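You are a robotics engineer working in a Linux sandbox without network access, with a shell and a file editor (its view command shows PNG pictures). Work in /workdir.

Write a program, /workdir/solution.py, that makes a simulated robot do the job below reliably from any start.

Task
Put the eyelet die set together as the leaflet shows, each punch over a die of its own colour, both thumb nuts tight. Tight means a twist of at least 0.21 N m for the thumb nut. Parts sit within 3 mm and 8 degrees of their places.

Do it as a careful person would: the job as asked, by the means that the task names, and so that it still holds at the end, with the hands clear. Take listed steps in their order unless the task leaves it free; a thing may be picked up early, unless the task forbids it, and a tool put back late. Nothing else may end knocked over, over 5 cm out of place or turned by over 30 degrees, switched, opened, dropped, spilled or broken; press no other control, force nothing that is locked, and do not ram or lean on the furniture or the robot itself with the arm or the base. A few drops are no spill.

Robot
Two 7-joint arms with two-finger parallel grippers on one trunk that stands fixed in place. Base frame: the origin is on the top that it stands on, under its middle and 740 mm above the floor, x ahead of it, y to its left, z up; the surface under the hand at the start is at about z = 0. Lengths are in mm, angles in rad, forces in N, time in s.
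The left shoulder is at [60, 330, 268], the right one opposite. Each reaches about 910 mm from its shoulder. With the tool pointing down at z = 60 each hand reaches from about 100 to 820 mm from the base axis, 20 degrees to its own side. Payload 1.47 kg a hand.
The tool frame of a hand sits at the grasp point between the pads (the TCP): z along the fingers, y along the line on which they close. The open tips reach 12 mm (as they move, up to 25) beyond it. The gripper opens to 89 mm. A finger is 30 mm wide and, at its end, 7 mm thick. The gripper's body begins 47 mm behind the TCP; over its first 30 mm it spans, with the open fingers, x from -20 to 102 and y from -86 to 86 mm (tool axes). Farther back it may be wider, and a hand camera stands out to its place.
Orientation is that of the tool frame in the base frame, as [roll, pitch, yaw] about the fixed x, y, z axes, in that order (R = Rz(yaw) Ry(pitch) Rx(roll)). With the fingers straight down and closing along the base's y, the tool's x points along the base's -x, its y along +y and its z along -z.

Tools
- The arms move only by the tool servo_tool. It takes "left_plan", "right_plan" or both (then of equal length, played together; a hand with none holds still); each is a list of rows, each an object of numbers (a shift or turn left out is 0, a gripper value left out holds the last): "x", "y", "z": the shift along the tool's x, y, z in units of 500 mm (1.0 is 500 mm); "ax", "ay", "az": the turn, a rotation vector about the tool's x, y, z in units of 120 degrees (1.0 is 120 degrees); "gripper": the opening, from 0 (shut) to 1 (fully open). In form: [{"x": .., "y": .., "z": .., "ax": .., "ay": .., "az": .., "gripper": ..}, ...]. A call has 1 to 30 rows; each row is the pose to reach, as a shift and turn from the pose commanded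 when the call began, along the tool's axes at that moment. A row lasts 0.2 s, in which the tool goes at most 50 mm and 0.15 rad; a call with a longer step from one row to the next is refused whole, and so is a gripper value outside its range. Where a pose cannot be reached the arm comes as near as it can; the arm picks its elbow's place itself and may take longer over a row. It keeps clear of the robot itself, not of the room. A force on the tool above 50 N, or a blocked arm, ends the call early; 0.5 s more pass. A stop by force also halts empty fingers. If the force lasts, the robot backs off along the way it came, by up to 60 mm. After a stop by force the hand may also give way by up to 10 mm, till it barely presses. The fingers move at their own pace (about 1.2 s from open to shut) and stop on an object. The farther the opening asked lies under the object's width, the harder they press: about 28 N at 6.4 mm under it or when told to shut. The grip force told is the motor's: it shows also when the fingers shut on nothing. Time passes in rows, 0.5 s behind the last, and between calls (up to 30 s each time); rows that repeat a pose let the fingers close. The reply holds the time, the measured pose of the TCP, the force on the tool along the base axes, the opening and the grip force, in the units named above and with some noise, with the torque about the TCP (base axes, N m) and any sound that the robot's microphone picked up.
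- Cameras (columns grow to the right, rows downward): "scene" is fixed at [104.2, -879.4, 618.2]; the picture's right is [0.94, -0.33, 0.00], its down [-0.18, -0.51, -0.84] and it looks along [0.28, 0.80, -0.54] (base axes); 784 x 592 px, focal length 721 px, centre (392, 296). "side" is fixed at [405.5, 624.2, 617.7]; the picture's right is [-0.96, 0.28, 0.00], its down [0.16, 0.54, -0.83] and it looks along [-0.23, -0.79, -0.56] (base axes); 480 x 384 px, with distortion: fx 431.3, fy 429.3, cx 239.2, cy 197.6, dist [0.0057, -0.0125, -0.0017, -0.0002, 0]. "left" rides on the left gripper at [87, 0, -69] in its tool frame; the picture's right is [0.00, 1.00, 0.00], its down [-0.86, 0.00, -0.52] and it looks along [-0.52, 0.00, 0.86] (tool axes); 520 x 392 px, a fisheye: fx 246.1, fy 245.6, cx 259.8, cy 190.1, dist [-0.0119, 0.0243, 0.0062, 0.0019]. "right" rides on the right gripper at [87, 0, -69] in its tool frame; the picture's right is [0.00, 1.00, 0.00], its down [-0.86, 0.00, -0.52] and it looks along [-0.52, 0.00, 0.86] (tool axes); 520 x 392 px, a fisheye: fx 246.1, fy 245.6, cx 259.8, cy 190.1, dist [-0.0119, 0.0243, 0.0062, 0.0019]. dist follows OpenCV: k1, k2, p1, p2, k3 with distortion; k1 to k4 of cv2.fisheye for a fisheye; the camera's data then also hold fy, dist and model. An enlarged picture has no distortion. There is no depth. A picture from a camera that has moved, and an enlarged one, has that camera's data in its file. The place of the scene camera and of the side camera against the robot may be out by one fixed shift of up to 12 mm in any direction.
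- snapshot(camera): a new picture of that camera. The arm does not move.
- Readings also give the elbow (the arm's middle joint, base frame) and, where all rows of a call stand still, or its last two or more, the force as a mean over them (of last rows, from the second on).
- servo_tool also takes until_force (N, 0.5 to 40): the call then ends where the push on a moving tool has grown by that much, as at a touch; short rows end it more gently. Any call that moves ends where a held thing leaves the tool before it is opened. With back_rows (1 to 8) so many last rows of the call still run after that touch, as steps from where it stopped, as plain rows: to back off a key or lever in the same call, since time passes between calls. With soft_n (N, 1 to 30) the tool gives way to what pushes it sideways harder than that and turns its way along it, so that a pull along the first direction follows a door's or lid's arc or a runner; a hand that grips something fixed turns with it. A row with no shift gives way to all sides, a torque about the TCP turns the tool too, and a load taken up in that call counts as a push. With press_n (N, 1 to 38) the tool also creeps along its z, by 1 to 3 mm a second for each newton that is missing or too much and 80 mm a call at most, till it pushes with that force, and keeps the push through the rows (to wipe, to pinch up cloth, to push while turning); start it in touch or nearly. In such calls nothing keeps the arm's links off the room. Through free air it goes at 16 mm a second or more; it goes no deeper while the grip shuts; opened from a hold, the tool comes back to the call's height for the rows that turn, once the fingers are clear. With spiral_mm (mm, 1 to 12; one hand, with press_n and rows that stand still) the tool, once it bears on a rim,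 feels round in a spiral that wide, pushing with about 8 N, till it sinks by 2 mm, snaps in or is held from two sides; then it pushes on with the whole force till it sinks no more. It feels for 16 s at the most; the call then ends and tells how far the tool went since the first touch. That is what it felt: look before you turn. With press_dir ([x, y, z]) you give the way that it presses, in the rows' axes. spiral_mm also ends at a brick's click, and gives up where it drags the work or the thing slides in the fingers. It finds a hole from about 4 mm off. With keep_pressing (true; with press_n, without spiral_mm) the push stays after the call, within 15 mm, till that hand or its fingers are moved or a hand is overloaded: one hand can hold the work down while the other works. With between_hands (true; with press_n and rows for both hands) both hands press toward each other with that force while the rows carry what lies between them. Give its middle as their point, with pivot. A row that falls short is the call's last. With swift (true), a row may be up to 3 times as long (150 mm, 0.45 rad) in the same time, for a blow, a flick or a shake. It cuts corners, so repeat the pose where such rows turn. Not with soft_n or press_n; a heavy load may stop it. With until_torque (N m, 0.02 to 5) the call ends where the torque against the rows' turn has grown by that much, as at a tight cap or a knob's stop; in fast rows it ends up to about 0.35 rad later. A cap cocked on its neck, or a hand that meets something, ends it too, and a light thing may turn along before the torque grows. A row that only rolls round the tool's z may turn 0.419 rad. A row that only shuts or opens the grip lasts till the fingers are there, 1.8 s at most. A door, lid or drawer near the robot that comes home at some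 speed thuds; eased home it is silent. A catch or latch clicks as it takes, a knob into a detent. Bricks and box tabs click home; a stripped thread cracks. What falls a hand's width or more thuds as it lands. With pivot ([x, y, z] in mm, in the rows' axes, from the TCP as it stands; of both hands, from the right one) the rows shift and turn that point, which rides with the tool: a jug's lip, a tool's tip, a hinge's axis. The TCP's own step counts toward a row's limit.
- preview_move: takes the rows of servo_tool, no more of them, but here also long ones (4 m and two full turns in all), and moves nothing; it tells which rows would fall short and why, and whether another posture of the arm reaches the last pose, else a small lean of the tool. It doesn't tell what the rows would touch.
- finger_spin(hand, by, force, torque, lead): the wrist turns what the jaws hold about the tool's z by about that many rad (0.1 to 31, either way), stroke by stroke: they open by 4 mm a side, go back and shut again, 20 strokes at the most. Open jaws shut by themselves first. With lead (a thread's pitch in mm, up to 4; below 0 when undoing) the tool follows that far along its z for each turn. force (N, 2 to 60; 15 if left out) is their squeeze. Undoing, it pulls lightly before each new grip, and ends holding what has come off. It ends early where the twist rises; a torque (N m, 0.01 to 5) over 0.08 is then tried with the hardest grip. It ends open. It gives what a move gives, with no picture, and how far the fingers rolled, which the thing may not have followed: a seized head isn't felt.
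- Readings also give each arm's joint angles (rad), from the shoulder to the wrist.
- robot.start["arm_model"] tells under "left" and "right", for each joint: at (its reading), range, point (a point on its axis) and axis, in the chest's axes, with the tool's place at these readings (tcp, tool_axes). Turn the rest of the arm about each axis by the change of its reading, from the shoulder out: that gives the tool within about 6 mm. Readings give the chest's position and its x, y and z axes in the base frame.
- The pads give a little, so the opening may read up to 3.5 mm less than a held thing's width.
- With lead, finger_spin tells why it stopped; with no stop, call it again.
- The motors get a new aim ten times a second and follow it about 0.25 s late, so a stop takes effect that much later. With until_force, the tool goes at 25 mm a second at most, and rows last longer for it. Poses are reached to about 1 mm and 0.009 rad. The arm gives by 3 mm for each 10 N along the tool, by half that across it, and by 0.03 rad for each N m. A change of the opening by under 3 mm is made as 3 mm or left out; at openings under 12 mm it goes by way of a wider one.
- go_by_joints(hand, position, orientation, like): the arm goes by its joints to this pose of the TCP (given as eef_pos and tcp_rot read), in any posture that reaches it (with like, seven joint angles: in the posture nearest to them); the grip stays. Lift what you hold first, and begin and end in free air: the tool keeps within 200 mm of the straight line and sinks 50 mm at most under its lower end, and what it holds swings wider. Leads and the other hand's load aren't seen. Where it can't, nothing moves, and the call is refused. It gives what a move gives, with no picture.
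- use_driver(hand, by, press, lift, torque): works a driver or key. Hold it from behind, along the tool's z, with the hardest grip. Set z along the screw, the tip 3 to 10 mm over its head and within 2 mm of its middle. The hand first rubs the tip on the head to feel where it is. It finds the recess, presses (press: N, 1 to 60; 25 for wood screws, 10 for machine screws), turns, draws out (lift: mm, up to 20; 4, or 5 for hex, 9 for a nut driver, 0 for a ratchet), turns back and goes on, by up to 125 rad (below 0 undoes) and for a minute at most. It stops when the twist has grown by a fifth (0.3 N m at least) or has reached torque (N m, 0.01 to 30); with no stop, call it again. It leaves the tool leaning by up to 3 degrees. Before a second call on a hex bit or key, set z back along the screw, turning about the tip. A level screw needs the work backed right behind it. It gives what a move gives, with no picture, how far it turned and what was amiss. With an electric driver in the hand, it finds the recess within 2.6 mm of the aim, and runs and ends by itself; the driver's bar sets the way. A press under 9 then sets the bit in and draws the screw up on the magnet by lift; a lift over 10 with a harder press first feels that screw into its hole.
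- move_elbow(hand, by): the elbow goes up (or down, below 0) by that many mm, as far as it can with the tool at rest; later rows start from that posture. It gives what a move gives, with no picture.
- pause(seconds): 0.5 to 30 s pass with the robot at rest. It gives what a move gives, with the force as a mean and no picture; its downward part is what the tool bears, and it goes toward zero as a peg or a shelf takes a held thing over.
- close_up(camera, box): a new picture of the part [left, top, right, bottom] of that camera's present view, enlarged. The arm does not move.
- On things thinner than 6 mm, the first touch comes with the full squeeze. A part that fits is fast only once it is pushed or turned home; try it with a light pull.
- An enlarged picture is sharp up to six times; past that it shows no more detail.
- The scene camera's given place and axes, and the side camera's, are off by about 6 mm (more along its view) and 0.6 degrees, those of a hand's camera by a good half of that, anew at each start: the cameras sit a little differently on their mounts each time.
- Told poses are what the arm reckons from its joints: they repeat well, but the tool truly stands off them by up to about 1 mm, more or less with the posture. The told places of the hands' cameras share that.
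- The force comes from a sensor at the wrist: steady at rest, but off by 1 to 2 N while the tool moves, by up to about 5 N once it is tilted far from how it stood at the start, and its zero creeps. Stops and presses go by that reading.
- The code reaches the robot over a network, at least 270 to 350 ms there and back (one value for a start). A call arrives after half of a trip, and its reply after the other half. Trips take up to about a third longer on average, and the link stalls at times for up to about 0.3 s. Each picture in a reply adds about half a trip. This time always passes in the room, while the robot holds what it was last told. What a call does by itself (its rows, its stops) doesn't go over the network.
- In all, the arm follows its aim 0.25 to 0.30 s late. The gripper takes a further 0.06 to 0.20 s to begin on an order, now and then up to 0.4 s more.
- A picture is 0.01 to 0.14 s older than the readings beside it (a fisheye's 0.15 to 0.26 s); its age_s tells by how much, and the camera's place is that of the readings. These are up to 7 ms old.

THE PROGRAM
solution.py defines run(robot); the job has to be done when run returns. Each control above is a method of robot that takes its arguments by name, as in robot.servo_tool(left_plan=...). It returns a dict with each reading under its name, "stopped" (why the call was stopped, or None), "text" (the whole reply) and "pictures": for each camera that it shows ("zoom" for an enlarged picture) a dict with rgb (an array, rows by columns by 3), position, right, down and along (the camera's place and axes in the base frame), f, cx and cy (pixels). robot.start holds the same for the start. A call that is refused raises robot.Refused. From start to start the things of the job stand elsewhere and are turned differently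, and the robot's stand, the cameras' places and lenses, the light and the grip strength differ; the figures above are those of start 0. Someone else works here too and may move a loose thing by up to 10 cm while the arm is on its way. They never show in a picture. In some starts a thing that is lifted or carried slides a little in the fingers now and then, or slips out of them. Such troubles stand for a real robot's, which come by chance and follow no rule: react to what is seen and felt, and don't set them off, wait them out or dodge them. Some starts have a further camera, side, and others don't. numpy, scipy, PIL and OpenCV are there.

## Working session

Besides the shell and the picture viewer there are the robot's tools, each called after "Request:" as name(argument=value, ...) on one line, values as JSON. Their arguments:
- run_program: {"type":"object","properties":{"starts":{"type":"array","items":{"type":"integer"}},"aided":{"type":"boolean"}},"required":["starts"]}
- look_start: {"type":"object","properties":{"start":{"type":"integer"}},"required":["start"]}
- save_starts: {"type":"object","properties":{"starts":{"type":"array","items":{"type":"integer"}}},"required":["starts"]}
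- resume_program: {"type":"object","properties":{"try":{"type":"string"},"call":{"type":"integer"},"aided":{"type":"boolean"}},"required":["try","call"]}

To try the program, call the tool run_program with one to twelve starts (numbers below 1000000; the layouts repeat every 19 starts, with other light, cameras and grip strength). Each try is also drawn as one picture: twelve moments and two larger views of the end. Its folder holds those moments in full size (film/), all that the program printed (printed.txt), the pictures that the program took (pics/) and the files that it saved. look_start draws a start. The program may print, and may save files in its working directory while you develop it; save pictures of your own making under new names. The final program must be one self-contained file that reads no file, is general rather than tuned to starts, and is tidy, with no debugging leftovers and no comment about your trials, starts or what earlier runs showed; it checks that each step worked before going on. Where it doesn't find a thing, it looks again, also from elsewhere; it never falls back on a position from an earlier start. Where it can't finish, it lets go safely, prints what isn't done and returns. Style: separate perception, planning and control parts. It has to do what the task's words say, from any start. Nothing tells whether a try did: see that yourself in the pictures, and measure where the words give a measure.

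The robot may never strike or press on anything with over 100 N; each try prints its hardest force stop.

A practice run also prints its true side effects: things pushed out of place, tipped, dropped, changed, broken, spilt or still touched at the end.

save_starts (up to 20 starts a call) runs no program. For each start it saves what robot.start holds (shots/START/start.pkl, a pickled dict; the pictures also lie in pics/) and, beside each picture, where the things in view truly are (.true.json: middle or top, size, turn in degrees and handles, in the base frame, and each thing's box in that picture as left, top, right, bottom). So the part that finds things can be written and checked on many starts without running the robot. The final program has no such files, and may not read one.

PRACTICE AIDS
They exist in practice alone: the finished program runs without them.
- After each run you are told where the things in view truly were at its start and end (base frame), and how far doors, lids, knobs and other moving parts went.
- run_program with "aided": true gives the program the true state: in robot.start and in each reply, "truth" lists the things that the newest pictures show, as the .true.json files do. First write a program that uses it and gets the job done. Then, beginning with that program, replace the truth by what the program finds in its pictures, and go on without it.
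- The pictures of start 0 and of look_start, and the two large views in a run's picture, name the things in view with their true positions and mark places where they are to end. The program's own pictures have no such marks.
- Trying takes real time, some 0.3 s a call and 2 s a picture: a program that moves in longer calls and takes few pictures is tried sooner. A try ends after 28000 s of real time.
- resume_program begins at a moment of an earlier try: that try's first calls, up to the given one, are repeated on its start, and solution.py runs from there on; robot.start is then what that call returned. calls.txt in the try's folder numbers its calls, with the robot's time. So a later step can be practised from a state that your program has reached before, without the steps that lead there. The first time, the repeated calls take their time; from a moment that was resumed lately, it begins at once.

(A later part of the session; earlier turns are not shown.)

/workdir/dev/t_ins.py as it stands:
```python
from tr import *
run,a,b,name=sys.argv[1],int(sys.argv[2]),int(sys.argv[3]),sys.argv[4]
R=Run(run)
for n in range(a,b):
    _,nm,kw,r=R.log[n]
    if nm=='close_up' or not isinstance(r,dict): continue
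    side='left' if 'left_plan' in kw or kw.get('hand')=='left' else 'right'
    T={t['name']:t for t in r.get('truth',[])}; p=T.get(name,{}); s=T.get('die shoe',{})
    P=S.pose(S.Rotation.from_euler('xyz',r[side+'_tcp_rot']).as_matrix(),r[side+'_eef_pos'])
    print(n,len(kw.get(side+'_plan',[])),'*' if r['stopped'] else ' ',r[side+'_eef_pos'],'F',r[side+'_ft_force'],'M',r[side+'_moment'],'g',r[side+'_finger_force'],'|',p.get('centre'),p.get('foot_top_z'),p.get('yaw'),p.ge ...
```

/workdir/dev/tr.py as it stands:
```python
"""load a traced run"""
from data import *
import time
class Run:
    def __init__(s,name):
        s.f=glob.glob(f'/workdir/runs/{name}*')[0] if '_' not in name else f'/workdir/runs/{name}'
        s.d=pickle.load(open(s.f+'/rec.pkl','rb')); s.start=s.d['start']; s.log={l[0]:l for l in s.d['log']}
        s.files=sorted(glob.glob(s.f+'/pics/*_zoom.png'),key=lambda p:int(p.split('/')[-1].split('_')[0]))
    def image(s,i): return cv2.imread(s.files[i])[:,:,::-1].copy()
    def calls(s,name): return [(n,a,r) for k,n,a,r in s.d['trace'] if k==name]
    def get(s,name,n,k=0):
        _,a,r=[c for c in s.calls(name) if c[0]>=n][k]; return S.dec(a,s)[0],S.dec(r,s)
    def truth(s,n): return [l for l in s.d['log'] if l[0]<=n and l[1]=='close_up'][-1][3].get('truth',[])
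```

```bash
cd /workdir; cat src/33_find.py; sed -n 1,182p src/32_search.py
```

```text
FLAT = np.array([8, 8, 0, 0, 0, 0.08])
NEARLY_FLAT = np.array([8, 8, 1, 0.003, 0.003, 0.08])
ROLLING = np.array([3, 3, 0, 0, 0, 0.2])
LOOSE = np.array([3, 3, 3, 0.25, 0.25, 0.25])
LOOSE_PLATE = np.array([5, 5, 3, 0.03, 0.03, 0.06])
COARSE_TO_FINE = (4, 3, 2, 1.5, 1, 0.7, 0.5, 0.4)


def mean_seen(values):
    """The mean over the first axis of the values that are not nan, and how many there are."""
    count = np.isfinite(values).sum(0)
    return np.nansum(values, 0) / np.maximum(count, 1), count


def showing(views, point, margin):
    """The views that show the point, or miss it by less than the margin."""
    return [view for view in views if view.shows(view.pixels(point), -margin * view.scale)] or views


def best_fit(fits):
    return max(fits, key=lambda thing: thing.evidence, default=None)


def likeliest(fits):
    """The first fit, which is the expected one, unless another is clearly better."""
    best = best_fit(fits)
    return best if best.evidence > fits[0].evidence + 0.15 * abs(fits[0].evidence) + 5 else fits[0]


def slide_and_flip(thing, views, freedom, occluders, slides):
    """A long, nearly symmetric thing fitted anew, also further along itself and end for end."""
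    guesses = [Thing(thing.shape, thing.pose @ shift(x=slide) @ turn(Z, angle))
               for slide in slides for angle in (0, np.pi)]
    fits = [refine(guess, views, freedom, occluders, (3, 2, 1)) for guess in guesses]
    fits.sort(key=lambda fit: -fit.evidence)
    return best_fit(refine(fit, views, freedom, occluders, (2, 1.5, 1, 0.7, 0.5))
                    for fit in fits[:3])


def best_level_fit(shape, all_clues, origins, headings, freedom, occluders):
    """The best fit of a large shape that lies level at one of the origins and headings."""
    def alike(turns, other):
        return np.abs(turns[:, :3, 0] @ other[:3, 0]) > 0.9

    turns = turn(Z, headings)
    origins = np.broadcast_to(origins, (len(turns),) + origins.shape)
    scores = np.vstack([weigh_poses(shape, turns[part], origins[part], all_clues)
                        for part in np.array_split(np.arange(len(turns)), 6)])
    views = [clues.view for clues in all_clues]
    return best_fit(refine(Thing(shape, guess), showing(views, guess[:3, 3], 0.8 * shape.reach),
                           freedom, occluders, (5, 4, 3, 2, 1.5, 1, 0.7))
                    for _, guess in best_poses(scores, turns, origins, 3, alike, 30))


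def find_leaflets(all_clues):
    """The leaflets that stand at the back of the bench, facing the robot."""
    origins = grid(np.arange(460, 660, 5.0), np.arange(-700, 800, 5.0), [0])
    headings, leaflets = np.radians(np.arange(-6, 7, 1.5)), []
    while len(origins):
        found = best_level_fit(LEAFLET, all_clues, origins, headings, FLAT, ())
        if found.match < 0.45 or found.evidence < 50:
            break
        leaflets.append(found)
        origins = origins[np.abs(origins[:, 1] - found.pose[1, 3]) > 430]
    return leaflets


def find_large(shape, all_clues, area, others):
    """The likeliest pose of a board, a plate or the die set in the area, or None."""
    xs, ys = (np.arange(*span, 6.0) for span in area)
    spots = grid(xs, ys, [20])
    cover, _ = mean_seen([clues.look_up(clues.colour(shape.colour), spots.reshape(len(xs), -1, 3))
                          for clues in all_clues])
    width = min(np.ptp(shape.hull[:, :2], axis=0).min(), 130)
    cover = ndimage.uniform_filter(cover, max(2, round(width / 6))).ravel()
    for solid in solids_of(other for other in others if other.shape.colour == shape.colour):
        cover[solid.distance(spots) < 0.4 * width] = 0
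    levels, slides, freedom = [0], [0], FLAT
    if shape in PLATES:
        levels, slides, freedom = (0, 10, 21), range(-27, 28, 9), LOOSE_PLATE
    order = np.argsort(-cover)[:2500 // len(levels)]
    spots = spots[order[cover[order] > max(0.35 * cover.max(), 0.1)]]
    if not len(spots):
        return None
    origins = np.vstack([spots * [1, 1, 0] + level * Z for level in levels])
    best = best_level_fit(shape, all_clues, origins, circle_angles(72), freedom, solids_of(others))
    views = showing([clues.view for clues in all_clues], best.centre, shape.reach)
    best = slide_and_flip(best, views, freedom, solids_of(others), slides)
    return best if best.match > 0.25 and best.evidence > 50 else None


def promising_spots(all_clues, area):
    """Places where the pictures agree on edges that run all ways, as round parts have them."""
    xs, ys = (np.arange(*span, 3.0) for span in area)
    votes = np.zeros((len(xs), len(ys)))
    for height in (8, 22, 38):
        spots = grid(xs, ys, [height]).reshape(len(xs), -1, 3)
        mean, count = mean_seen([clues.look_up(clues.roundness, spots) for clues in all_clues])
        votes = np.maximum(votes, mean * count / (count + 0.3))
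    peaks = np.argwhere((votes == ndimage.maximum_filter(votes, 7)) & (votes > 0.25))
    return [np.array([xs[i], ys[j], 20]) for i, j in peaks[np.argsort(-votes[tuple(peaks.T)])]]


def guesses_near(spot, all_clues, relief):
    """Round parts, each with its score, that would explain the pictures near the spot."""
    def alike(turns, other):
        return turns[:, :3, 2] @ other[:3, 2] > 0.75

    all_clues = [clues for clues in all_clues
                 if np.isfinite(clues.look_up(clues.open, spot[None])[0])]
    around = spot + grid(*[np.arange(-14, 15, 3.5)] * 2, [0])
    offsets = grid(*[np.arange(-30, 31, 2.5)] * 2, [0])
    for shape in ROUND_PARTS:
        tints = [clues.look_up(clues.colour(shape.colour), around) for clues in all_clues]
        if np.any(np.greater(tints, 0.45)):
            turns = all_turns(shape)
            origins = relief.drop(shape, turns, spot + offsets[norm(offsets) < shape.reach + 2])
            scores = weigh_poses(shape, turns, origins, all_clues)
            for score, guess in best_poses(scores, turns, origins, 4, alike, 15):
                yield Thing(shape, guess, evidence=score)


def worth_fitting(guesses):
    """The guesses that are neither repeats nor far worse than their rivals for the same spot."""
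    kept = []
    for guess in sorted(guesses, key=lambda guess: -guess.evidence):
        rivals = [other for other in kept if norm(other.centre - guess.centre) < 14]
        repeated = any(other.shape is guess.shape and np.abs(other.pose - guess.pose).max() < 0.1
                       for other in rivals)
        least = max([-25] + [other.evidence * 0.7 - 30 for other in rivals])
        if not repeated and guess.evidence > least:
            kept.append(guess)
    return kept


def sinks_into(part, solids):
    return any(solid.distance(apply(part.pose, part.shape.core)).min() < 0 for solid in solids)


def at_rest(part, relief, views, occluders):
    """The part moved to where it would rest, unless the pictures speak against that."""
    rested = part
    for _ in range(2):
        rested = Thing(part.shape, relief.settle(rested))
        rested = refine(rested, views, ROLLING, occluders, (1.5, 1, 0.7))
    on_level_ground = np.ptp(relief.under(apply(part.pose, 1.2 * part.shape.skin))) < 1
    agrees = rested.pose[:3, 2] @ part.pose[:3, 2] > (0.93 if on_level_ground else 0.997)
    near = norm(rested.centre - part.centre) < 6
    if agrees and near:
        return replace(part, pose=rested.pose)
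    sunk = max(0.0, -apply(part.pose, part.shape.skin)[:, 2].min())
    return replace(part, pose=shift(z=sunk) @ part.pose)


def find_round_parts(views, area, standing, taken, hints, tolerance):
    """All that looks like a round part in the area, among the things known to stand there.

    No part is found within the solids that are taken.  Hints are parts that were seen before.
    """
    walls = TRUNK + solids_of(thing for thing in standing if thing.shape is LEAFLET)
    heels = solids_of(thing for thing in standing if thing.shape is HEEL_BOARD)
    screens = walls + [solid for solid in heels if not solid.floor]
    all_clues = [Clues(view, 1, standing, screens) for view in views]
    relief, occluders = Relief(standing), TRUNK + solids_of(standing)
    guesses = [guess for spot in promising_spots(all_clues, area)
               if min(solid.distance(spot * [1, 1, 0.2]) for solid in walls) > 3
               for guess in guesses_near(spot, all_clues, relief)]

    def surroundings(guess):
        return showing(views, guess.centre, 10), near_solids(occluders, guess.centre, 70)

    def fitted(guess):
        seen, near = surroundings(guess)
        return refine(guess, seen, LOOSE, near, np.geomspace(1.8, tolerance, 5))

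    parts = []
    for part in sorted(map(fitted, worth_fitting(guesses) + hints), key=lambda fit: -fit.evidence):
        if part.evidence > 15 and not sinks_into(part, screens + taken + solids_of(parts)):
            if part.shape is SPRING:  # its coils are easily taken for its ends
                part = best_fit(fitted(Thing(SPRING, part.pose @ shift(z=z))) for z in (-6, 0, 6))
            parts.append(at_rest(part, relief, *surroundings(part)))
    return parts
class Clues:
    """A view boiled down for searching: one map for each edge direction and one for each colour.

    The maps, in per cent, are above zero where they speak for a thing and below zero where they
    speak against it.  Edges of known things, and all that the screens hide, say nothing.
    """

    SCALE, DIRECTIONS = 1.25, 8

    def __init__(self, view, slack, known=(), screens=()):
        self.view, self.zoom = view, min(1.0, self.SCALE / view.scale)
        size = tuple(np.round(view.size * self.zoom).astype(int))
        dx, dy = gradients(cv2.resize(view.image, size, interpolation=cv2.INTER_AREA), 0.8)
        doubled = dot(dx, dx) - dot(dy, dy) + 2j * dot(dx, dy)
        strength = np.sqrt(np.abs(doubled))
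        noise = np.percentile(strength[::3, ::3], 40)
        crest = strength / np.maximum(cv2.dilate(strength, np.ones((3, 3))), 1e-6)
        sharp = strength - cv2.erode(strength, np.ones((7, 7)))
        explained = self.outlines(known, size)
        coarse = grid(*(np.linspace(0, length - 1, 96) for length in view.size))
        screened = hidden(screens, view.eye, view.on_level(coarse, 5), 3.0).reshape(96, 96).T
        self.open = cv2.resize(screened.astype(np.float32), size) < 0.5
        edges = ramp(sharp, 1.5 * noise + 0.5, 2.5 * noise + 5) * crest ** 3
        edges *= self.open & ~explained
        edges = [np.float32(edges * (0.5 + 0.5 * np.cos(np.angle(doubled) - angle)) ** 5)
                 for angle in circle_angles(self.DIRECTIONS)]
        radius = 8 * view.scale * self.zoom
        density = np.sort([cv2.GaussianBlur(edge, (0, 0), radius) for edge in edges], 0)
        self.roundness = np.float16(np.sqrt(np.maximum(density[:5].mean(0) * radius, 0)))
        maps = [np.maximum(self.widened(edge, slack), 0.25 * explained) - 0.35 for edge in edges]
        tones = view.lens.tones(cv2.resize(view.smooth, size))
        maps += [rule(*tones) - 0.5 for rule in COLOURS.values()]
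        self.maps = np.stack([np.pad(np.int8(100 * image * self.open), 1) for image in maps])

    def outlines(self, things, size):
        mask = np.zeros(size[::-1], np.uint8)
        for thing in things:
            edges = thing.shape.outline(apply(inverse(thing.pose), self.view.eye))
            ends = edges[:, None, :3] + edges[:, None, 3:] * [[-0.5], [0.5]]
            pixels = np.clip(self.view.pixels(apply(thing.pose, ends)) * self.zoom, -5000, 5000)
            cv2.polylines(mask, np.round(pixels).astype(np.int32), False, 1, 3)
        return mask > 0

    @staticmethod
    def widened(edge, slack):
        result = grown = edge
        for step in range(1, slack + 2):
            grown = cv2.dilate(grown, cv2.getStructuringElement(step % 2, (3, 3)))
            result = np.maximum(result, grown * (1 - 0.6 * (step / (slack + 1)) ** 2))
        return result

    def read(self, channels, x, y, z):
        """The maps' values at points that are given in the camera's frame."""
        _, height, width = self.maps.shape
        factor = np.float32(self.view.focal * self.zoom) / np.maximum(z, 1)
        middle = ((self.view.centre + 0.5) * self.zoom + 1).astype(np.float32)
        columns = np.clip(x * factor + middle[0], 0, width - 1).astype(np.int32)
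        rows = np.clip(y * factor + middle[1], 0, height - 1).astype(np.int32)
        return self.maps.ravel()[(channels * height + rows) * width + columns]

    def look_up(self, image, points):
        """An image of the maps' size read at points in the room; nan where they are not seen."""
        pixels = self.view.pixels(points)
        values = sample(np.where(self.open, image, np.nan).astype(np.float32), pixels * self.zoom)
        return np.where(self.view.shows(pixels, 8), values, np.nan)

    def colour(self, name):
        return self.maps[self.DIRECTIONS + list(COLOURS).index(name), 1:-1, 1:-1] / 100 + 0.5


@functools.lru_cache(maxsize=None)
def templates(shape):
    """Evenly spread edges, and the length that each stands for, seen from 0, 5, 10 ... degrees."""
    count, results, weights = 44 if shape.is_round else 90, [], []
    for sight in direction(np.radians(np.arange(0, 181 if shape.is_round else 1, 5.0)), 0.0):
        edges = shape.outline(shape.middle + sight * (350 if shape.is_round else 5000))
        edges = edges[edges[:, 2] < 150]
        places, pieces = np.cross(edges[:, :3], sight), np.cross(edges[:, 3:], sight)
        lengths = np.cumsum(norm(pieces) / crowding(places, pieces))
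        weights.append(lengths[-1] / count)
        results.append(edges[np.searchsorted(lengths, (np.arange(count) + 0.5) * weights[-1])])
    return np.array(results), np.array(weights)


def weigh_poses(shape, turns, origins, all_clues):
    """The evidence for the shape in each of the turns at each of that turn's origins."""
    table, lengths = templates(shape)
    core = shape.core[np.linspace(0, len(shape.core) - 1, 16).astype(int)]
    core_weight = colour_weight(shape) * len(shape.core) / len(core)
    total = np.zeros(origins.shape[:2], np.float32)
    for clues in all_clues:
        view, to_camera = clues.view, inverse(clues.view.camera)
        places = apply(to_camera, origins).astype(np.float32)
        seen = np.flatnonzero(view.shows(view.project(places[0]), -0.6 * shape.reach))
        if not len(seen):
            continue
        places, frames, index = places[:, seen], turns, np.zeros(len(turns), int)
        if shape.is_round:
            sight = unit(view.eye - origins.mean((0, 1)))
            frames = frame_along(turns[:, :3, 2], sight)
            index = np.round(np.degrees(np.arccos(turns[:, :3, 2] @ sight)) / 5).astype(int)
        points, pieces = (rotate(to_camera @ frames, part) for part in np.split(table[index], 2, -1))
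        near = places.mean(1, keepdims=True) + points
        along = view.project(near + pieces) - view.project(near)
        angles = np.arctan2(along[..., 0], -along[..., 1]) / np.pi
        channels = np.round(angles * clues.DIRECTIONS).astype(np.int32) % clues.DIRECTIONS
        colour = clues.DIRECTIONS + list(COLOURS).index(shape.colour)
        channels = np.pad(channels, ((0, 0), (0, len(core))), constant_values=colour)
        points = np.hstack([points, rotate(to_camera @ frames, core)]).astype(np.float32)
        coordinates = (places[:, :, None, axis] + points[:, None, :, axis] for axis in range(3))
        values = clues.read(channels[:, None], *coordinates)
        total[:, seen] += (values[..., :-len(core)].sum(-1) * lengths[index, None]
                           + values[..., -len(core):].sum(-1) * core_weight)
    return total / 100


class Relief:
    """The heights of what a part may rest on, with the edges drawn back a little."""

    CORNER, SIZE = np.float32([-150, -900]), (1050, 1800)

    def __init__(self, things):
        heights = np.zeros(self.SIZE, np.float32)
        for thing in sorted(things, key=lambda thing: thing.centre[2]):
            hulls = [solid.corners() for solid in thing.solids]
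            for corners in sorted(hulls, key=lambda hull: hull[:, 2].max()):
                outline = cv2.convexHull(self.cells(corners)[:, ::-1].copy())
                cv2.fillConvexPoly(heights, outline, float(corners[:, 2].max()))
            for x, y, radius, floor in thing.shape.holes:
                centre = self.cells(apply(thing.pose, [x, y, 0]))[::-1].tolist()
                cv2.circle(heights, centre, round(radius), floor, -1)
        self.heights = cv2.erode(heights, np.ones((5, 5)))

    def cells(self, points):
        cells = (points[..., :2] - self.CORNER + 0.5).astype(np.int32)
        return np.clip(cells, 0, np.array(self.SIZE, np.int32) - 1)

    def under(self, points):
        cells = self.cells(points)
        return self.heights[cells[..., 0], cells[..., 1]]

    def drop(self, shape, turns, spots):
        """The part's origins when, in each turn, it is let down with its middle over each spot."""
        offsets = rotate(turns, shape.skin - shape.middle)[:, None]
        ground = self.under(np.float32(spots[:, None, :2]) + np.float32(offsets[..., :2]))
        heights = (ground - offsets[..., 2]).max(-1)
        middles = np.dstack([np.broadcast_to(spots[:, :2], heights.shape + (2,)), heights])
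        return middles - rotate(turns, shape.middle[None])

    def settle(self, part):
        """The pose that the round part tips into from where it is."""
        axis = part.pose[:3, 2]
        tilts = np.radians(np.arange(181))
        turns = frame_along(direction(tilts, np.arctan2(axis[1], axis[0])), Z)
        origins = self.drop(part.shape, turns, part.centre[None])[:, 0]
        heights = (origins + rotate(turns, part.shape.middle[None])[:, 0])[:, 2]
        lowest = heights == ndimage.minimum_filter1d(heights, 9)
        rests = np.flatnonzero(lowest | (np.sin(tilts) < 1e-6))
        best = rests[np.argmin(np.abs(tilts[rests] - np.arccos(np.clip(axis[2], -1, 1))))]
        return shift(*origins[best]) @ turns[best]


@functools.lru_cache(maxsize=None)
def all_turns(shape):
    """Every way a round part may point, more finely for the long ones."""
    step = np.radians(15 if shape.height > 40 else 20)
    last = 90 if shape.has_equal_ends else 180
    tilts = [tilt for tilt in (0, 20, 40, 60, 78, 90, 102, 120, 150, 180) if tilt <= last]
    axes = [direction(tilt, circle_angles(max(1, round(2 * np.pi * np.sin(tilt) / step))))
            for tilt in np.radians(tilts)]
    return frame_along(np.vstack(axes), Z)


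def best_poses(scores, turns, origins, count, alike, apart):
    """The best scores and poses, each unlike the better ones in its turn or apart from them."""
    scores, poses = scores.copy(), []
    for _ in range(count):
        which, where = np.unravel_index(scores.argmax(), scores.shape)
        poses.append((scores.max(), shift(*origins[which, where]) @ turns[which]))
        near = norm(origins - origins[which, where]) < apart
        scores[near & alike(turns, turns[which])[:, None]] = -np.inf
    return poses
```

```bash
cd /workdir; python3 dev/t_ins.py 036_start43 488 500 'striker plate' | cut -c1-200; python3 dev/t_ins.py 036_start43 520 535 'striker plate' | cut -c1-200; echo; python3 dev/t_ins.py 036_start45 346 372 'punch holder' | cut -c1-200
```

```text
489 2   [154.6, -134.0, 150.5] F [-0.1, -0.7, -4.5] M [0.08, -0.02, -0.04] g 27.4 | [151.0, -134.0, 126.0] [122.0, 131.0] 180.0 0 | [151.0, -132.0, 60.0] 0.0
490 2   [155.5, -134.4, 148.2] F [-0.3, -0.6, -4.9] M [0.09, -0.06, -0.03] g 27.4 | [152.0, -135.0, 124.0] [119.0, 129.0] 180.0 0 | [151.0, -132.0, 60.0] 0.0
491 14 * [155.1, -134.6, 126.9] F [-0.4, -0.3, -4.9] M [0.12, -0.02, -0.06] g 27.6 | [151.0, -135.0, 103.0] [98.0, 108.0] -180.0 0 | [151.0, -132.0, 60.0] 0.0
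492 2   [155.1, -134.6, 129.0] F [-4.8, -0.6, -6.2] M [0.11, 0.03, -0.04] g 27.7 | [151.0, -135.0, 105.0] [100.0, 109.0] -180.0 0 | [151.0, -132.0, 60.0] 0.0
493 1   [154.9, -134.6, 130.5] F [-0.7, -0.4, -4.7] M [0.11, 0.0, -0.05] g 27.7 | [151.0, -135.0, 106.0] [102.0, 111.0] -180.0 0 | [151.0, -132.0, 60.0] 0.0
494 7 * [154.2, -134.6, 118.2] F [-0.2, -1.0, -3.5] M [0.11, 0.06, -0.02] g 27.8 | [151.0, -135.0, 94.0] [90.0, 99.0] -180.0 0 | [151.0, -132.0, 60.0] 0.0
495 1   [154.2, -134.1, 121.1] F [-0.6, -1.5, -5.0] M [0.12, -0.07, -0.07] g 27.7 | [151.0, -134.0, 97.0] [92.0, 101.0] -180.0 0 | [151.0, -132.0, 60.0] 0.0
496 1   [155.3, -133.9, 121.6] F [-7.3, -1.4, -5.1] M [0.06, 0.18, -0.06] g 28.1 | [151.0, -134.0, 97.0] [93.0, 102.0] -180.0 0 | [151.0, -132.0, 60.0] 0.0
497 4 * [155.2, -133.9, 120.2] F [-3.5, -3.4, -2.4] M [0.02, 0.04, -0.28] g 27.4 | [151.0, -134.0, 96.0] [91.0, 101.0] -180.0 0 | [151.0, -132.0, 60.0] 0.0
498 1   [155.2, -133.9, 122.2] F [-7.8, -1.6, -5.9] M [0.08, 0.15, -0.01] g 27.9 | [151.0, -134.0, 98.0] [94.0, 103.0] -180.0 0 | [151.0, -132.0, 60.0] 0.0
499 1   [155.8, -134.6, 123.0] F [-10.4, 0.1, -7.1] M [0.09, 0.17, -0.02] g 28.3 | [152.0, -135.0, 99.0] [94.0, 103.0] -180.0 0 | [152.0, -132.0, 60.0] 0.0
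520 1   [161.3, -135.1, 134.9] F [-0.6, -0.7, -5.2] M [0.11, -0.08, -0.03] g 28.1 | [157.0, -135.0, 111.0] [106.0, 115.0] -180.0 0 | [155.0, -132.0, 60.0] 0.0
521 1   [160.1, -135.1, 134.7] F [-0.3, -0.8, -4.9] M [0.12, -0.05, -0.03] g 28.0 | [156.0, -135.0, 111.0] [106.0, 115.0] -180.0 0 | [155.0, -132.0, 60.0] 0.0
522 9 * [159.4, -134.8, 126.2] F [-0.7, -1.0, -5.1] M [0.14, -0.02, -0.02] g 27.5 | [155.0, -135.0, 102.0] [97.0, 106.0] -180.0 0 | [155.0, -132.0, 60.0] 0.0
523 1   [159.4, -135.0, 128.4] F [-3.7, 0.0, -5.5] M [0.1, 0.02, -0.03] g 27.4 | [155.0, -135.0, 104.0] [100.0, 108.0] -180.0 0 | [155.0, -132.0, 60.0] 0.0
524 1   [159.4, -135.0, 128.4] F [-3.7, 0.0, -5.3] M [0.09, 0.01, -0.03] g 27.7 | [155.0, -135.0, 104.0] [100.0, 108.0] -180.0 0 | [155.0, -132.0, 60.0] 0.0
525 5   [160.1, -134.6, 156.5] F [-0.1, -0.8, -5.0] M [0.12, -0.03, -0.03] g 27.9 | [156.0, -135.0, 133.0] [128.0, 137.0] -180.0 0 | [155.0, -132.0, 60.0] 0.0
527 17   [165.0, 68.3, 161.8] F [-0.4, -0.5, -4.9] M [0.11, -0.06, -0.03] g 28.1 | [165.0, 64.0, 138.0] [133.0, 143.0] -90.0 1 | [155.0, -132.0, 60.0] 0.0
528 24   [165.6, 67.0, 41.6] F [-0.4, -0.8, -4.9] M [0.13, -0.04, -0.02] g 28.0 | [166.0, 63.0, 17.0] [13.0, 22.0] -90.0 1 | [155.0, -132.0, 60.0] 0.0
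529 5   [166.6, 68.3, 30.2] F [-0.2, -1.0, -4.7] M [0.19, -0.03, -0.02] g 27.7 | [166.0, 65.0, 6.0] [1.0, 11.0] -90.0 1 | [155.0, -132.0, 60.0] 0.0
530 1   [166.5, 68.0, 29.4] F [-0.4, -0.8, -0.4] M [0.11, -0.04, -0.03] g 0.0 | [167.0, 64.0, 4.0] [0.0, 8.0] -90.0 0 | [155.0, -132.0, 60.0] 0.0
531 10   [165.7, 68.9, 156.1] F [-0.3, -0.8, -0.6] M [0.11, -0.02, -0.03] g 0.0 | [167.0, 64.0, 4.0] [0.0, 8.0] -90.0 0 | [155.0, -132.0, 60.0] 0.0
532 7   [197.9, -128.9, 294.7] F [-0.2, -1.1, -0.7] M [0.15, 0.0, -0.06] g 0.1 | [167.0, 64.0, 4.0] [0.0, 8.0] -90.0 0 | [155.0, -132.0, 60.0] 0.0
534 10   [130.7, -113.3, 295.6] F [-0.6, -1.4, -0.3] M [0.19, -0.07, 0.01] g 0.1 | [167.0, 64.0, 4.0] [0.0, 8.0] -90.0 0 | [155.0, -132.0, 60.0] 0.0

346 2   [345.3, -111.5, 151.2] F [-0.1, 0.0, -3.7] M [0.02, -0.01, -0.01] g 26.0 | [345.0, -115.0, 135.0] [128.0, 142.0] -86.0 1 | [347.0, -116.0, 60.0] -85.0
347 2   [343.1, -113.2, 148.1] F [-0.1, 0.0, -2.9] M [0.01, 0.01, -0.01] g 26.3 | [343.0, -117.0, 132.0] [125.0, 139.0] -86.0 1 | [347.0, -116.0, 60.0] -85.0
348 25 * [344.7, -112.1, 99.6] F [-0.7, 0.2, -3.3] M [0.0, 0.08, -0.08] g 26.3 | [345.0, -116.0, 83.0] [76.0, 91.0] -85.0 0 | [347.0, -116.0, 60.0] -85.0
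349 2   [344.7, -112.3, 102.1] F [-2.6, -0.2, -4.1] M [0.03, 0.05, -0.09] g 26.0 | [345.0, -116.0, 86.0] [78.0, 94.0] -85.0 0 | [347.0, -116.0, 60.0] -85.0
350 1   [344.8, -112.5, 103.0] F [-3.5, 1.7, -3.8] M [0.0, 0.05, -0.05] g 25.9 | [345.0, -116.0, 87.0] [80.0, 94.0] -85.0 0 | [347.0, -116.0, 60.0] -85.0
351 7 * [344.8, -112.7, 99.9] F [-1.1, 2.8, -3.7] M [0.0, 0.07, -0.02] g 25.9 | [345.0, -116.0, 84.0] [76.0, 91.0] -85.0 0 | [347.0, -116.0, 60.0] -85.0
352 2   [344.9, -112.5, 102.0] F [-3.0, 5.3, -5.2] M [0.17, 0.07, -0.11] g 25.4 | [345.0, -116.0, 86.0] [79.0, 93.0] -85.0 1 | [347.0, -116.0, 60.0] -85.0
353 1   [344.8, -112.5, 102.5] F [-3.7, 7.7, -6.1] M [0.19, 0.1, -0.15] g 24.8 | [345.0, -116.0, 87.0] [79.0, 94.0] -85.0 0 | [347.0, -116.0, 60.0] -85.0
354 7 * [344.6, -112.7, 103.0] F [-1.8, 2.7, -3.4] M [0.09, 0.04, -0.04] g 25.2 | [345.0, -116.0, 87.0] [80.0, 94.0] -85.0 0 | [347.0, -116.0, 60.0] -85.0
355 1   [345.0, -112.9, 105.6] F [-3.3, 5.6, -5.6] M [0.23, 0.08, -0.1] g 26.0 | [345.0, -117.0, 89.0] [82.0, 97.0] -85.0 0 | [347.0, -116.0, 60.0] -85.0
356 1   [345.0, -112.9, 105.9] F [-4.6, 10.2, -5.7] M [0.17, 0.11, -0.2] g 25.3 | [345.0, -117.0, 90.0] [82.0, 97.0] -85.0 0 | [347.0, -116.0, 60.0] -85.0
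357 8 * [344.9, -112.9, 106.3] F [-0.8, 0.4, -2.5] M [0.05, 0.03, -0.02] g 25.8 | [345.0, -117.0, 90.0] [83.0, 97.0] -85.0 0 | [347.0, -116.0, 60.0] -85.0
358 1   [344.9, -113.1, 108.4] F [0.0, 0.0, -3.0] M [0.02, 0.02, -0.01] g 26.3 | [345.0, -117.0, 92.0] [85.0, 100.0] -85.0 0 | [347.0, -116.0, 60.0] -85.0
359 1   [344.8, -112.9, 109.5] F [-2.8, 4.3, -3.6] M [0.1, 0.08, -0.08] g 25.6 | [345.0, -117.0, 94.0] [86.0, 101.0] -85.0 0 | [347.0, -116.0, 60.0] -85.0
360 1   [344.9, -112.9, 109.5] F [-2.9, 4.3, -3.4] M [0.1, 0.06, -0.09] g 25.9 | [345.0, -117.0, 94.0] [86.0, 101.0] -85.0 0 | [347.0, -116.0, 60.0] -85.0
361 1   [344.9, -113.0, 109.5] F [-2.8, 4.2, -3.4] M [0.11, 0.08, -0.1] g 25.8 | [345.0, -117.0, 94.0] [86.0, 101.0] -85.0 0 | [347.0, -116.0, 60.0] -85.0
362 9 * [344.8, -113.0, 106.3] F [-0.8, 2.6, -3.1] M [0.07, 0.04, -0.03] g 25.8 | [345.0, -117.0, 90.0] [83.0, 97.0] -85.0 0 | [347.0, -116.0, 60.0] -85.0
363 1   [345.2, -112.9, 107.8] F [-2.2, 5.9, -5.8] M [0.1, 0.07, -0.15] g 25.3 | [345.0, -117.0, 92.0] [84.0, 99.0] -85.0 1 | [347.0, -116.0, 60.0] -85.0
364 1   [345.0, -113.1, 109.9] F [-3.8, 10.0, -5.8] M [0.14, 0.08, -0.18] g 25.7 | [345.0, -117.0, 94.0] [86.0, 101.0] -85.0 0 | [347.0, -116.0, 60.0] -85.0
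365 1   [345.0, -113.1, 109.9] F [-3.6, 9.8, -5.7] M [0.17, 0.1, -0.19] g 25.7 | [345.0, -117.0, 94.0] [86.0, 101.0] -85.0 0 | [347.0, -116.0, 60.0] -85.0
366 1   [345.0, -113.2, 109.9] F [-3.7, 9.8, -5.7] M [0.17, 0.09, -0.17] g 25.6 | [345.0, -117.0, 94.0] [86.0, 101.0] -85.0 0 | [347.0, -116.0, 60.0] -85.0
367 1   [345.0, -113.2, 110.0] F [-3.7, 9.6, -5.4] M [0.18, 0.08, -0.16] g 25.9 | [345.0, -117.0, 94.0] [86.0, 101.0] -85.0 0 | [347.0, -116.0, 60.0] -85.0
368 10 * [344.9, -113.2, 110.0] F [0.0, 0.8, -3.3] M [0.04, 0.08, -0.02] g 26.1 | [345.0, -117.0, 94.0] [86.0, 101.0] -85.0 0 | [347.0, -116.0, 60.0] -85.0
369 2   [344.8, -113.3, 112.3] F [-0.2, 0.5, -3.3] M [0.04, 0.03, 0.0] g 26.3 | [345.0, -117.0, 96.0] [89.0, 103.0] -85.0 0 | [347.0, -116.0, 60.0] -85.0
370 2   [345.1, -113.3, 113.1] F [-3.6, 7.4, -4.3] M [0.08, 0.11, -0.15] g 26.0 | [345.0, -117.0, 97.0] [90.0, 104.0] -85.0 0 | [347.0, -116.0, 60.0] -85.0
371 1   [345.1, -113.3, 113.2] F [-3.4, 7.3, -4.5] M [0.08, 0.11, -0.12] g 25.7 | [345.0, -117.0, 97.0] [90.0, 104.0] -85.0 0 | [347.0, -116.0, 60.0] -85.0
```

```bash
cd /workdir; sed -n 1,163p src/10_geometry.py | grep -n "^def \|^class \|    def " ; grep -n "def shows" -A6 src/30_view.py; grep -n "def lies_within" -A8 src/*.py | cut -c1-140; cat src/41_routes.py; cat dev/ed.py; cat dev/t_drop.py; cat dev/par.sh
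```

```text
9:def norm(vectors):
13:def unit(vectors):
18:def dot(a, b):
22:def pose(rotation=np.eye(3), position=(0.0, 0.0, 0.0)):
30:def shift(x=0.0, y=0.0, z=0.0):
34:def turn(axis, angle):
40:def inverse(frame):
45:def rotate(frame, vectors):
49:def apply(frame, points):
54:def rotation_vector(frame):
59:def from_twist(twist):
64:def differ(frame, others, distance, angle):
70:def frame_along(axis, toward, position=(0.0, 0.0, 0.0)):
77:def direction(tilt, heading):
83:def circle_angles(count):
87:def grid(*axes):
92:class Solid:
100:    def moved(self, frame):
103:    def grown(self, margin):
106:    def distance(self, points):
113:    def corners(self):
118:    def hides(self, eye, points, margin):
132:def box(x, y, z, floor=False):
138:def cylinder(radius, z, x=0.0, y=0.0):
142:def bar(start, end, radius):
149:def near_solids(solids, point, distance):
153:def square_around(point, half_width):
157:def lies_within(point, area):
161:def levelled(frame):
106:    def shows(self, pixels, border=3):
107-        return ((pixels > border) & (pixels < self.size - 1 - border)).all(-1)
108-
109-    @functools.cached_property
110-    def gradients(self):
111-        return [np.int16(self.GRADIENT_STEPS * slope) for slope in gradients(self.image, 0.9)]
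112-
src/10_geometry.py:157:def lies_within(point, area):
src/10_geometry.py-158-    return all(low <= value <= high for value, (low, high) in zip(point, area))
src/10_geometry.py-159-
src/10_geometry.py-160-
src/10_geometry.py-161-def levelled(frame):
src/10_geometry.py-162-    """The pose set down flat on the table."""
src/10_geometry.py-163-    return frame_along(Z, frame[:3, 0], frame[:3, 3] * [1, 1, 0])
class Body:
    """Spheres that move as one, bundled so that far bundles can be skipped."""

    def __init__(self, spheres):
        self.spheres = spheres
        labels = np.unique(np.round(spheres[:, :3] / 50), axis=0, return_inverse=True)[1].ravel()
        groups = [spheres[labels == label] for label in range(labels.max() + 1)]
        self.bundles = np.stack([np.resize(group[first:first + 12], (12, 4))
                                 for group in groups for first in range(0, len(group), 12)])
        self.centres = self.bundles[..., :3].mean(1)
        spread = norm(self.bundles[..., :3] - self.centres[:, None])
        self.extents = (spread + self.bundles[..., 3]).max(1)

    def clearance(self, frames, solids, enough):
        """The free distance to the solids in each of the frames, counted up to what is enough."""
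        centres = apply(frames, self.centres)
        least = np.full(len(frames), float(enough))
        for solid in solids:
            near = solid.distance(centres) - self.extents < least[:, None]
            frame, bundle = np.nonzero(near & (least[:, None] > 0))
            if len(frame):
                spheres = self.bundles[bundle]
                gaps = solid.distance(apply(frames[frame], spheres[..., :3])) - spheres[..., 3]
                np.minimum.at(least, frame, gaps.min(1))
        return least

    def lifted(self, frame, height=TRAVEL_HEIGHT):
        """The frame raised until the lowest point is at the height."""
        lowest = np.min(apply(frame, self.spheres[:, :3])[:, 2] - self.spheres[:, 3])
        return shift(z=max(0.0, height - lowest)) @ frame


@functools.lru_cache(maxsize=None)
def hand_body(gap):
    return Body(hand_spheres(gap))


def between(start, end, step, step_angle):
    """Poses on the straight way from start to end, without the start."""
    change = inverse(start) @ end
    twist = np.r_[change[:3, 3], rotation_vector(change)]
    count = int(max(norm(twist[:3]) / step, norm(twist[3:]) / step_angle)) + 1
    return [start @ from_twist(twist * (index + 1) / count) for index in range(count)]


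def forearm_clearance(arm, joints, solids):
    """The joints' limits keep the forearm off the arm's own base, so that is left out."""
    solids = [solid for solid in solids + arm.kinematics.other_arm
              if norm(solid.frame[:2, 3] - arm.kinematics.shoulder[:2]) > 10]
    _, points, _ = arm.kinematics.chain(joints)
    spheres = np.concatenate([np.linspace(points[:, 3], points[:, 4], 6, axis=1)[:, 1:],
                              points[:, 6:] + 0.5 * (points[:, 4:5] - points[:, 6:])], 1)
    return np.min([solid.distance(spheres).min(1) for solid in solids], 0) - 50


def effort(joints, other):
    """About how many seconds it takes to go from one posture to another."""
    return norm((joints - other) * [2.0, 1.5, 0.0, 1.5, 1.0, 1.0, 1.0])


def postures(arm, tools, solids):
    """Joint angles for the tool poses, and a cost for each, counted like seconds.

    The cost is infinite out of reach.  It is high where the arm is folded up, stretched out,
    rolled to its end or hemmed in, and near poses that have led to trouble.
    """
    if not len(tools):
        return np.zeros((0, 7)), np.zeros(0)
    joints, reached = arm.kinematics.solve(tools)
    folded = np.maximum(-0.9 - joints[:, 1], 0) + ramp(joints[:, 3], 2.9, 3.15) ** 2
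    stretched = np.maximum(1.0 - joints[:, 3], 0)
    costs = 10 * (folded + stretched) + 5 * np.maximum(np.abs(joints[:, 6]) - 2.2, 0)
    for troubled in arm.troubles:
        costs += 12 * ~differ(troubled, tools, 25, 0.35)
    room = hand_body(40).clearance(tools, arm.kinematics.other_arm, 60)
    reached &= (room > 0) & (forearm_clearance(arm, joints, solids) > 8)
    return joints, np.where(reached, costs + 12 * ramp(room, 60, 0), np.inf)


@dataclass
class Route:
    """Finely spaced tool poses, and the last posture if there is room to simply swing to it."""

    tools: np.ndarray
    posture: np.ndarray = None


def detours(start, goal, body):
    """Lists of stops between two poses: none, higher up, and by the middle of the bench."""
    yield []
    for height in (170, 240):
        yield [body.lifted(start, height), body.lifted(goal, height)]
    for x, facing in itertools.product((330, 260, 400), (goal, start)):
        hub = frame_along(-Z, facing[:3, 0], (x, 0.25 * (start[1, 3] + goal[1, 3]), 270))
        yield [hub]
        yield [body.lifted(start, 200), hub, body.lifted(goal, 200)]
        yield [shift(x=80) @ start, hub, shift(x=80) @ goal]


def plan_route(arm, goal, body, solids, margin=12.0):
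    """A clear way through joint space to the goal, high above the loose parts, or None.

    It starts from the arm's own posture or, failing that, from the one with the elbow up.
    """
    def clearances(tools):
        return np.array([body.clearance(tools, group, 60).min() for group in groups])

    groups = solids, arm.kinematics.other_arm, [HEADROOM]
    least = np.minimum(margin, clearances(np.stack([arm.pose, goal])) - 2)
    upright, regular = arm.kinematics.solve(arm.pose[None])
    firsts = [arm.joints, *upright[regular]]
    for stops, first in itertools.product(detours(arm.pose, goal, body), firsts):
        joints, reached = arm.kinematics.solve(np.stack(stops + [goal]))
        corners = np.vstack([first, joints[reached]])
        if not reached[-1]:
            return None
        steps = np.vstack([np.linspace(a, b, int(np.abs(b - a).max() / 0.03) + 2)[1:]
                           for a, b in zip(corners, corners[1:])])
        tools = arm.kinematics.chain(steps)[0]
        free, forearm = clearances(tools), forearm_clearance(arm, steps, solids)
        if (free > least).all() and forearm.min() > min(-5, forearm[0] - 5):
            tools[-1] = goal
            roomy = not stops and first is arm.joints and free.min() > 50
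            return Route(tools, joints[-1] if roomy else None)
    return None


def camera_poses(target, distance, tilts):
    """Tool poses that show the target above the fingers, and the directions they look from."""
    sights = np.vstack([direction(tilt, circle_angles(8 if tilt else 1)) for tilt in tilts])
    sights = np.repeat(sights, 16, axis=0)
    rolls = direction(np.pi / 2, np.resize(circle_angles(16), len(sights)))
    eyes = frame_along(-sights, rolls, target + distance * sights)
    return eyes @ inverse(shift(*CAMERA[:3, 3]) @ turn(Y, -0.245)), sights


def out_of_sight(target, tools, solids):
    """For each tool pose: whether something stands between its camera and the target."""
    screens = [solid for solid in solids if not solid.floor and solid.distance(target) > 12]
    return hidden(screens, target, (tools @ CAMERA)[:, :3, 3], 8.0)


def plan_looks(arm, target, distance, count, solids, body, varied=False):
    """Tool poses for pictures of the target from well separated directions, in a handy order.

    Varied pictures also differ in the turn of the hand.
    """
    tools, sights = camera_poses(target, distance, (0.0, 0.24, 0.48, 0.7))
    usable = body.clearance(tools, solids + [HEADROOM], 25) > 18
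    tools, sights = tools[usable], sights[usable]
    joints, costs = postures(arm, tools, solids)
    slant = np.arccos(sights[:, 2])
    costs += 6 * slant if count == 1 else 8 * np.maximum(slant - 0.5, 0)
    costs += 50 * out_of_sight(target, tools, solids)
    chosen, posture = [], arm.joints
    while len(chosen) < count and np.isfinite(costs).any():
        best = np.argmin(costs + effort(joints, posture))
        chosen.append(tools[best])
        posture = joints[best]
        costs[sights @ sights[best] > np.cos(0.44)] = np.inf
        if varied:
            costs[np.abs(joints[:, 6] - posture[6]) < 0.9] = np.inf
    return chosen
def sub(p,*pairs):
    p='/workdir/'+p; s=open(p).read()
    for a,b in pairs:
        assert s.count(a)==1,(p,a,s.count(a)); s=s.replace(a,b)
    open(p,'w').write(s)
def between(p,a,b,new):
    p='/workdir/'+p; s=open(p).read(); i=s.index(a); j=s.index(b,i+1) if b else len(s)
    open(p,'w').write(s[:i]+new+s[j:])
from t_plan import *
def stage(n,k):
    B,arms=bench_for(n)
    for seat in S.SEATS[:k]:
        P=B.candidates(seat)
        if P: B.forget(P[0])
        B.filled+=(seat,)
    return B,arms
def case(n,seed):
    rng=np.random.default_rng(seed*100+n)
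    k=rng.choice([0,1,2,3,5,6,8,9,10,11,13,14,15,16]); seat=S.SEATS[k]; B,arms=stage(n,k)
    old=B.candidates(seat)[0]; B.forget(old); shape=seat.shape; relief=S.Relief(B.standing)
    while True:
        f=rng.choice([0,0,rng.uniform()]); p=old.centre*(1-f)+f*B.shoe[:3,3]+rng.normal(0,45,3)
        tl=rng.choice([0,90,90,180] if shape.height<30 else [90]*5+[180]) if shape.height>16 else rng.choice([0,0,0,90])
        T=S.frame_along(S.direction(np.radians(tl),rng.uniform(0,6.3)),[.3,.2,1]); T=S.shift(*(p-S.apply(T,shape.middle)))@T
        t=S.Thing(shape,T,.8,1,200); t.pose=relief.settle(t); pts=S.apply(t.pose,shape.skin)
        if abs(tilt(t)-tl)<25 and t.centre[2]<45 and t.centre[0]>30 and min(s.distance(pts).min() for s in B.obstacles())>-1 and np.ptp(relief.under(pts))<(1 if rng.uniform()<.8 else 12): break
    B.parts.append(t); return B,arms,seat,t
if __name__=='__main__':
  for n in map(int,sys.argv[1:]):
    for seed in range(6):
        B,arms,seat,t=case(n,seed); J=S.Job.__new__(S.Job); J.bench=B; J.worker=types.SimpleNamespace(arms=arms,arm=arms[0]); t0=time.time()
        p,a,m=J.choose([t],seat,arms) or (t,None,None); dt=time.time()-t0
        if m is None or dt>15: print(f"{n}/{seed} {seat.shape.name} at{t.centre} tilt{tilt(t):.0f}: {(a.side[0]+' '+desc(m)) if m else 'NONE'} {dt:.0f}s")
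#!/bin/bash
# par.sh script [layouts...] : one process for each layout, two at a time
s=$1; shift; L="$@"; [ -z "$L" ] && L=$(seq 0 18)
rm -f /tmp/par_*.txt
echo $L | tr ' ' '\n' | OMP_NUM_THREADS=1 OPENBLAS_NUM_THREADS=1 xargs -P2 -I{} sh -c "python3 $s {} > /tmp/par_{}.txt 2>&1"
for n in $L; do cat /tmp/par_$n.txt; done
```

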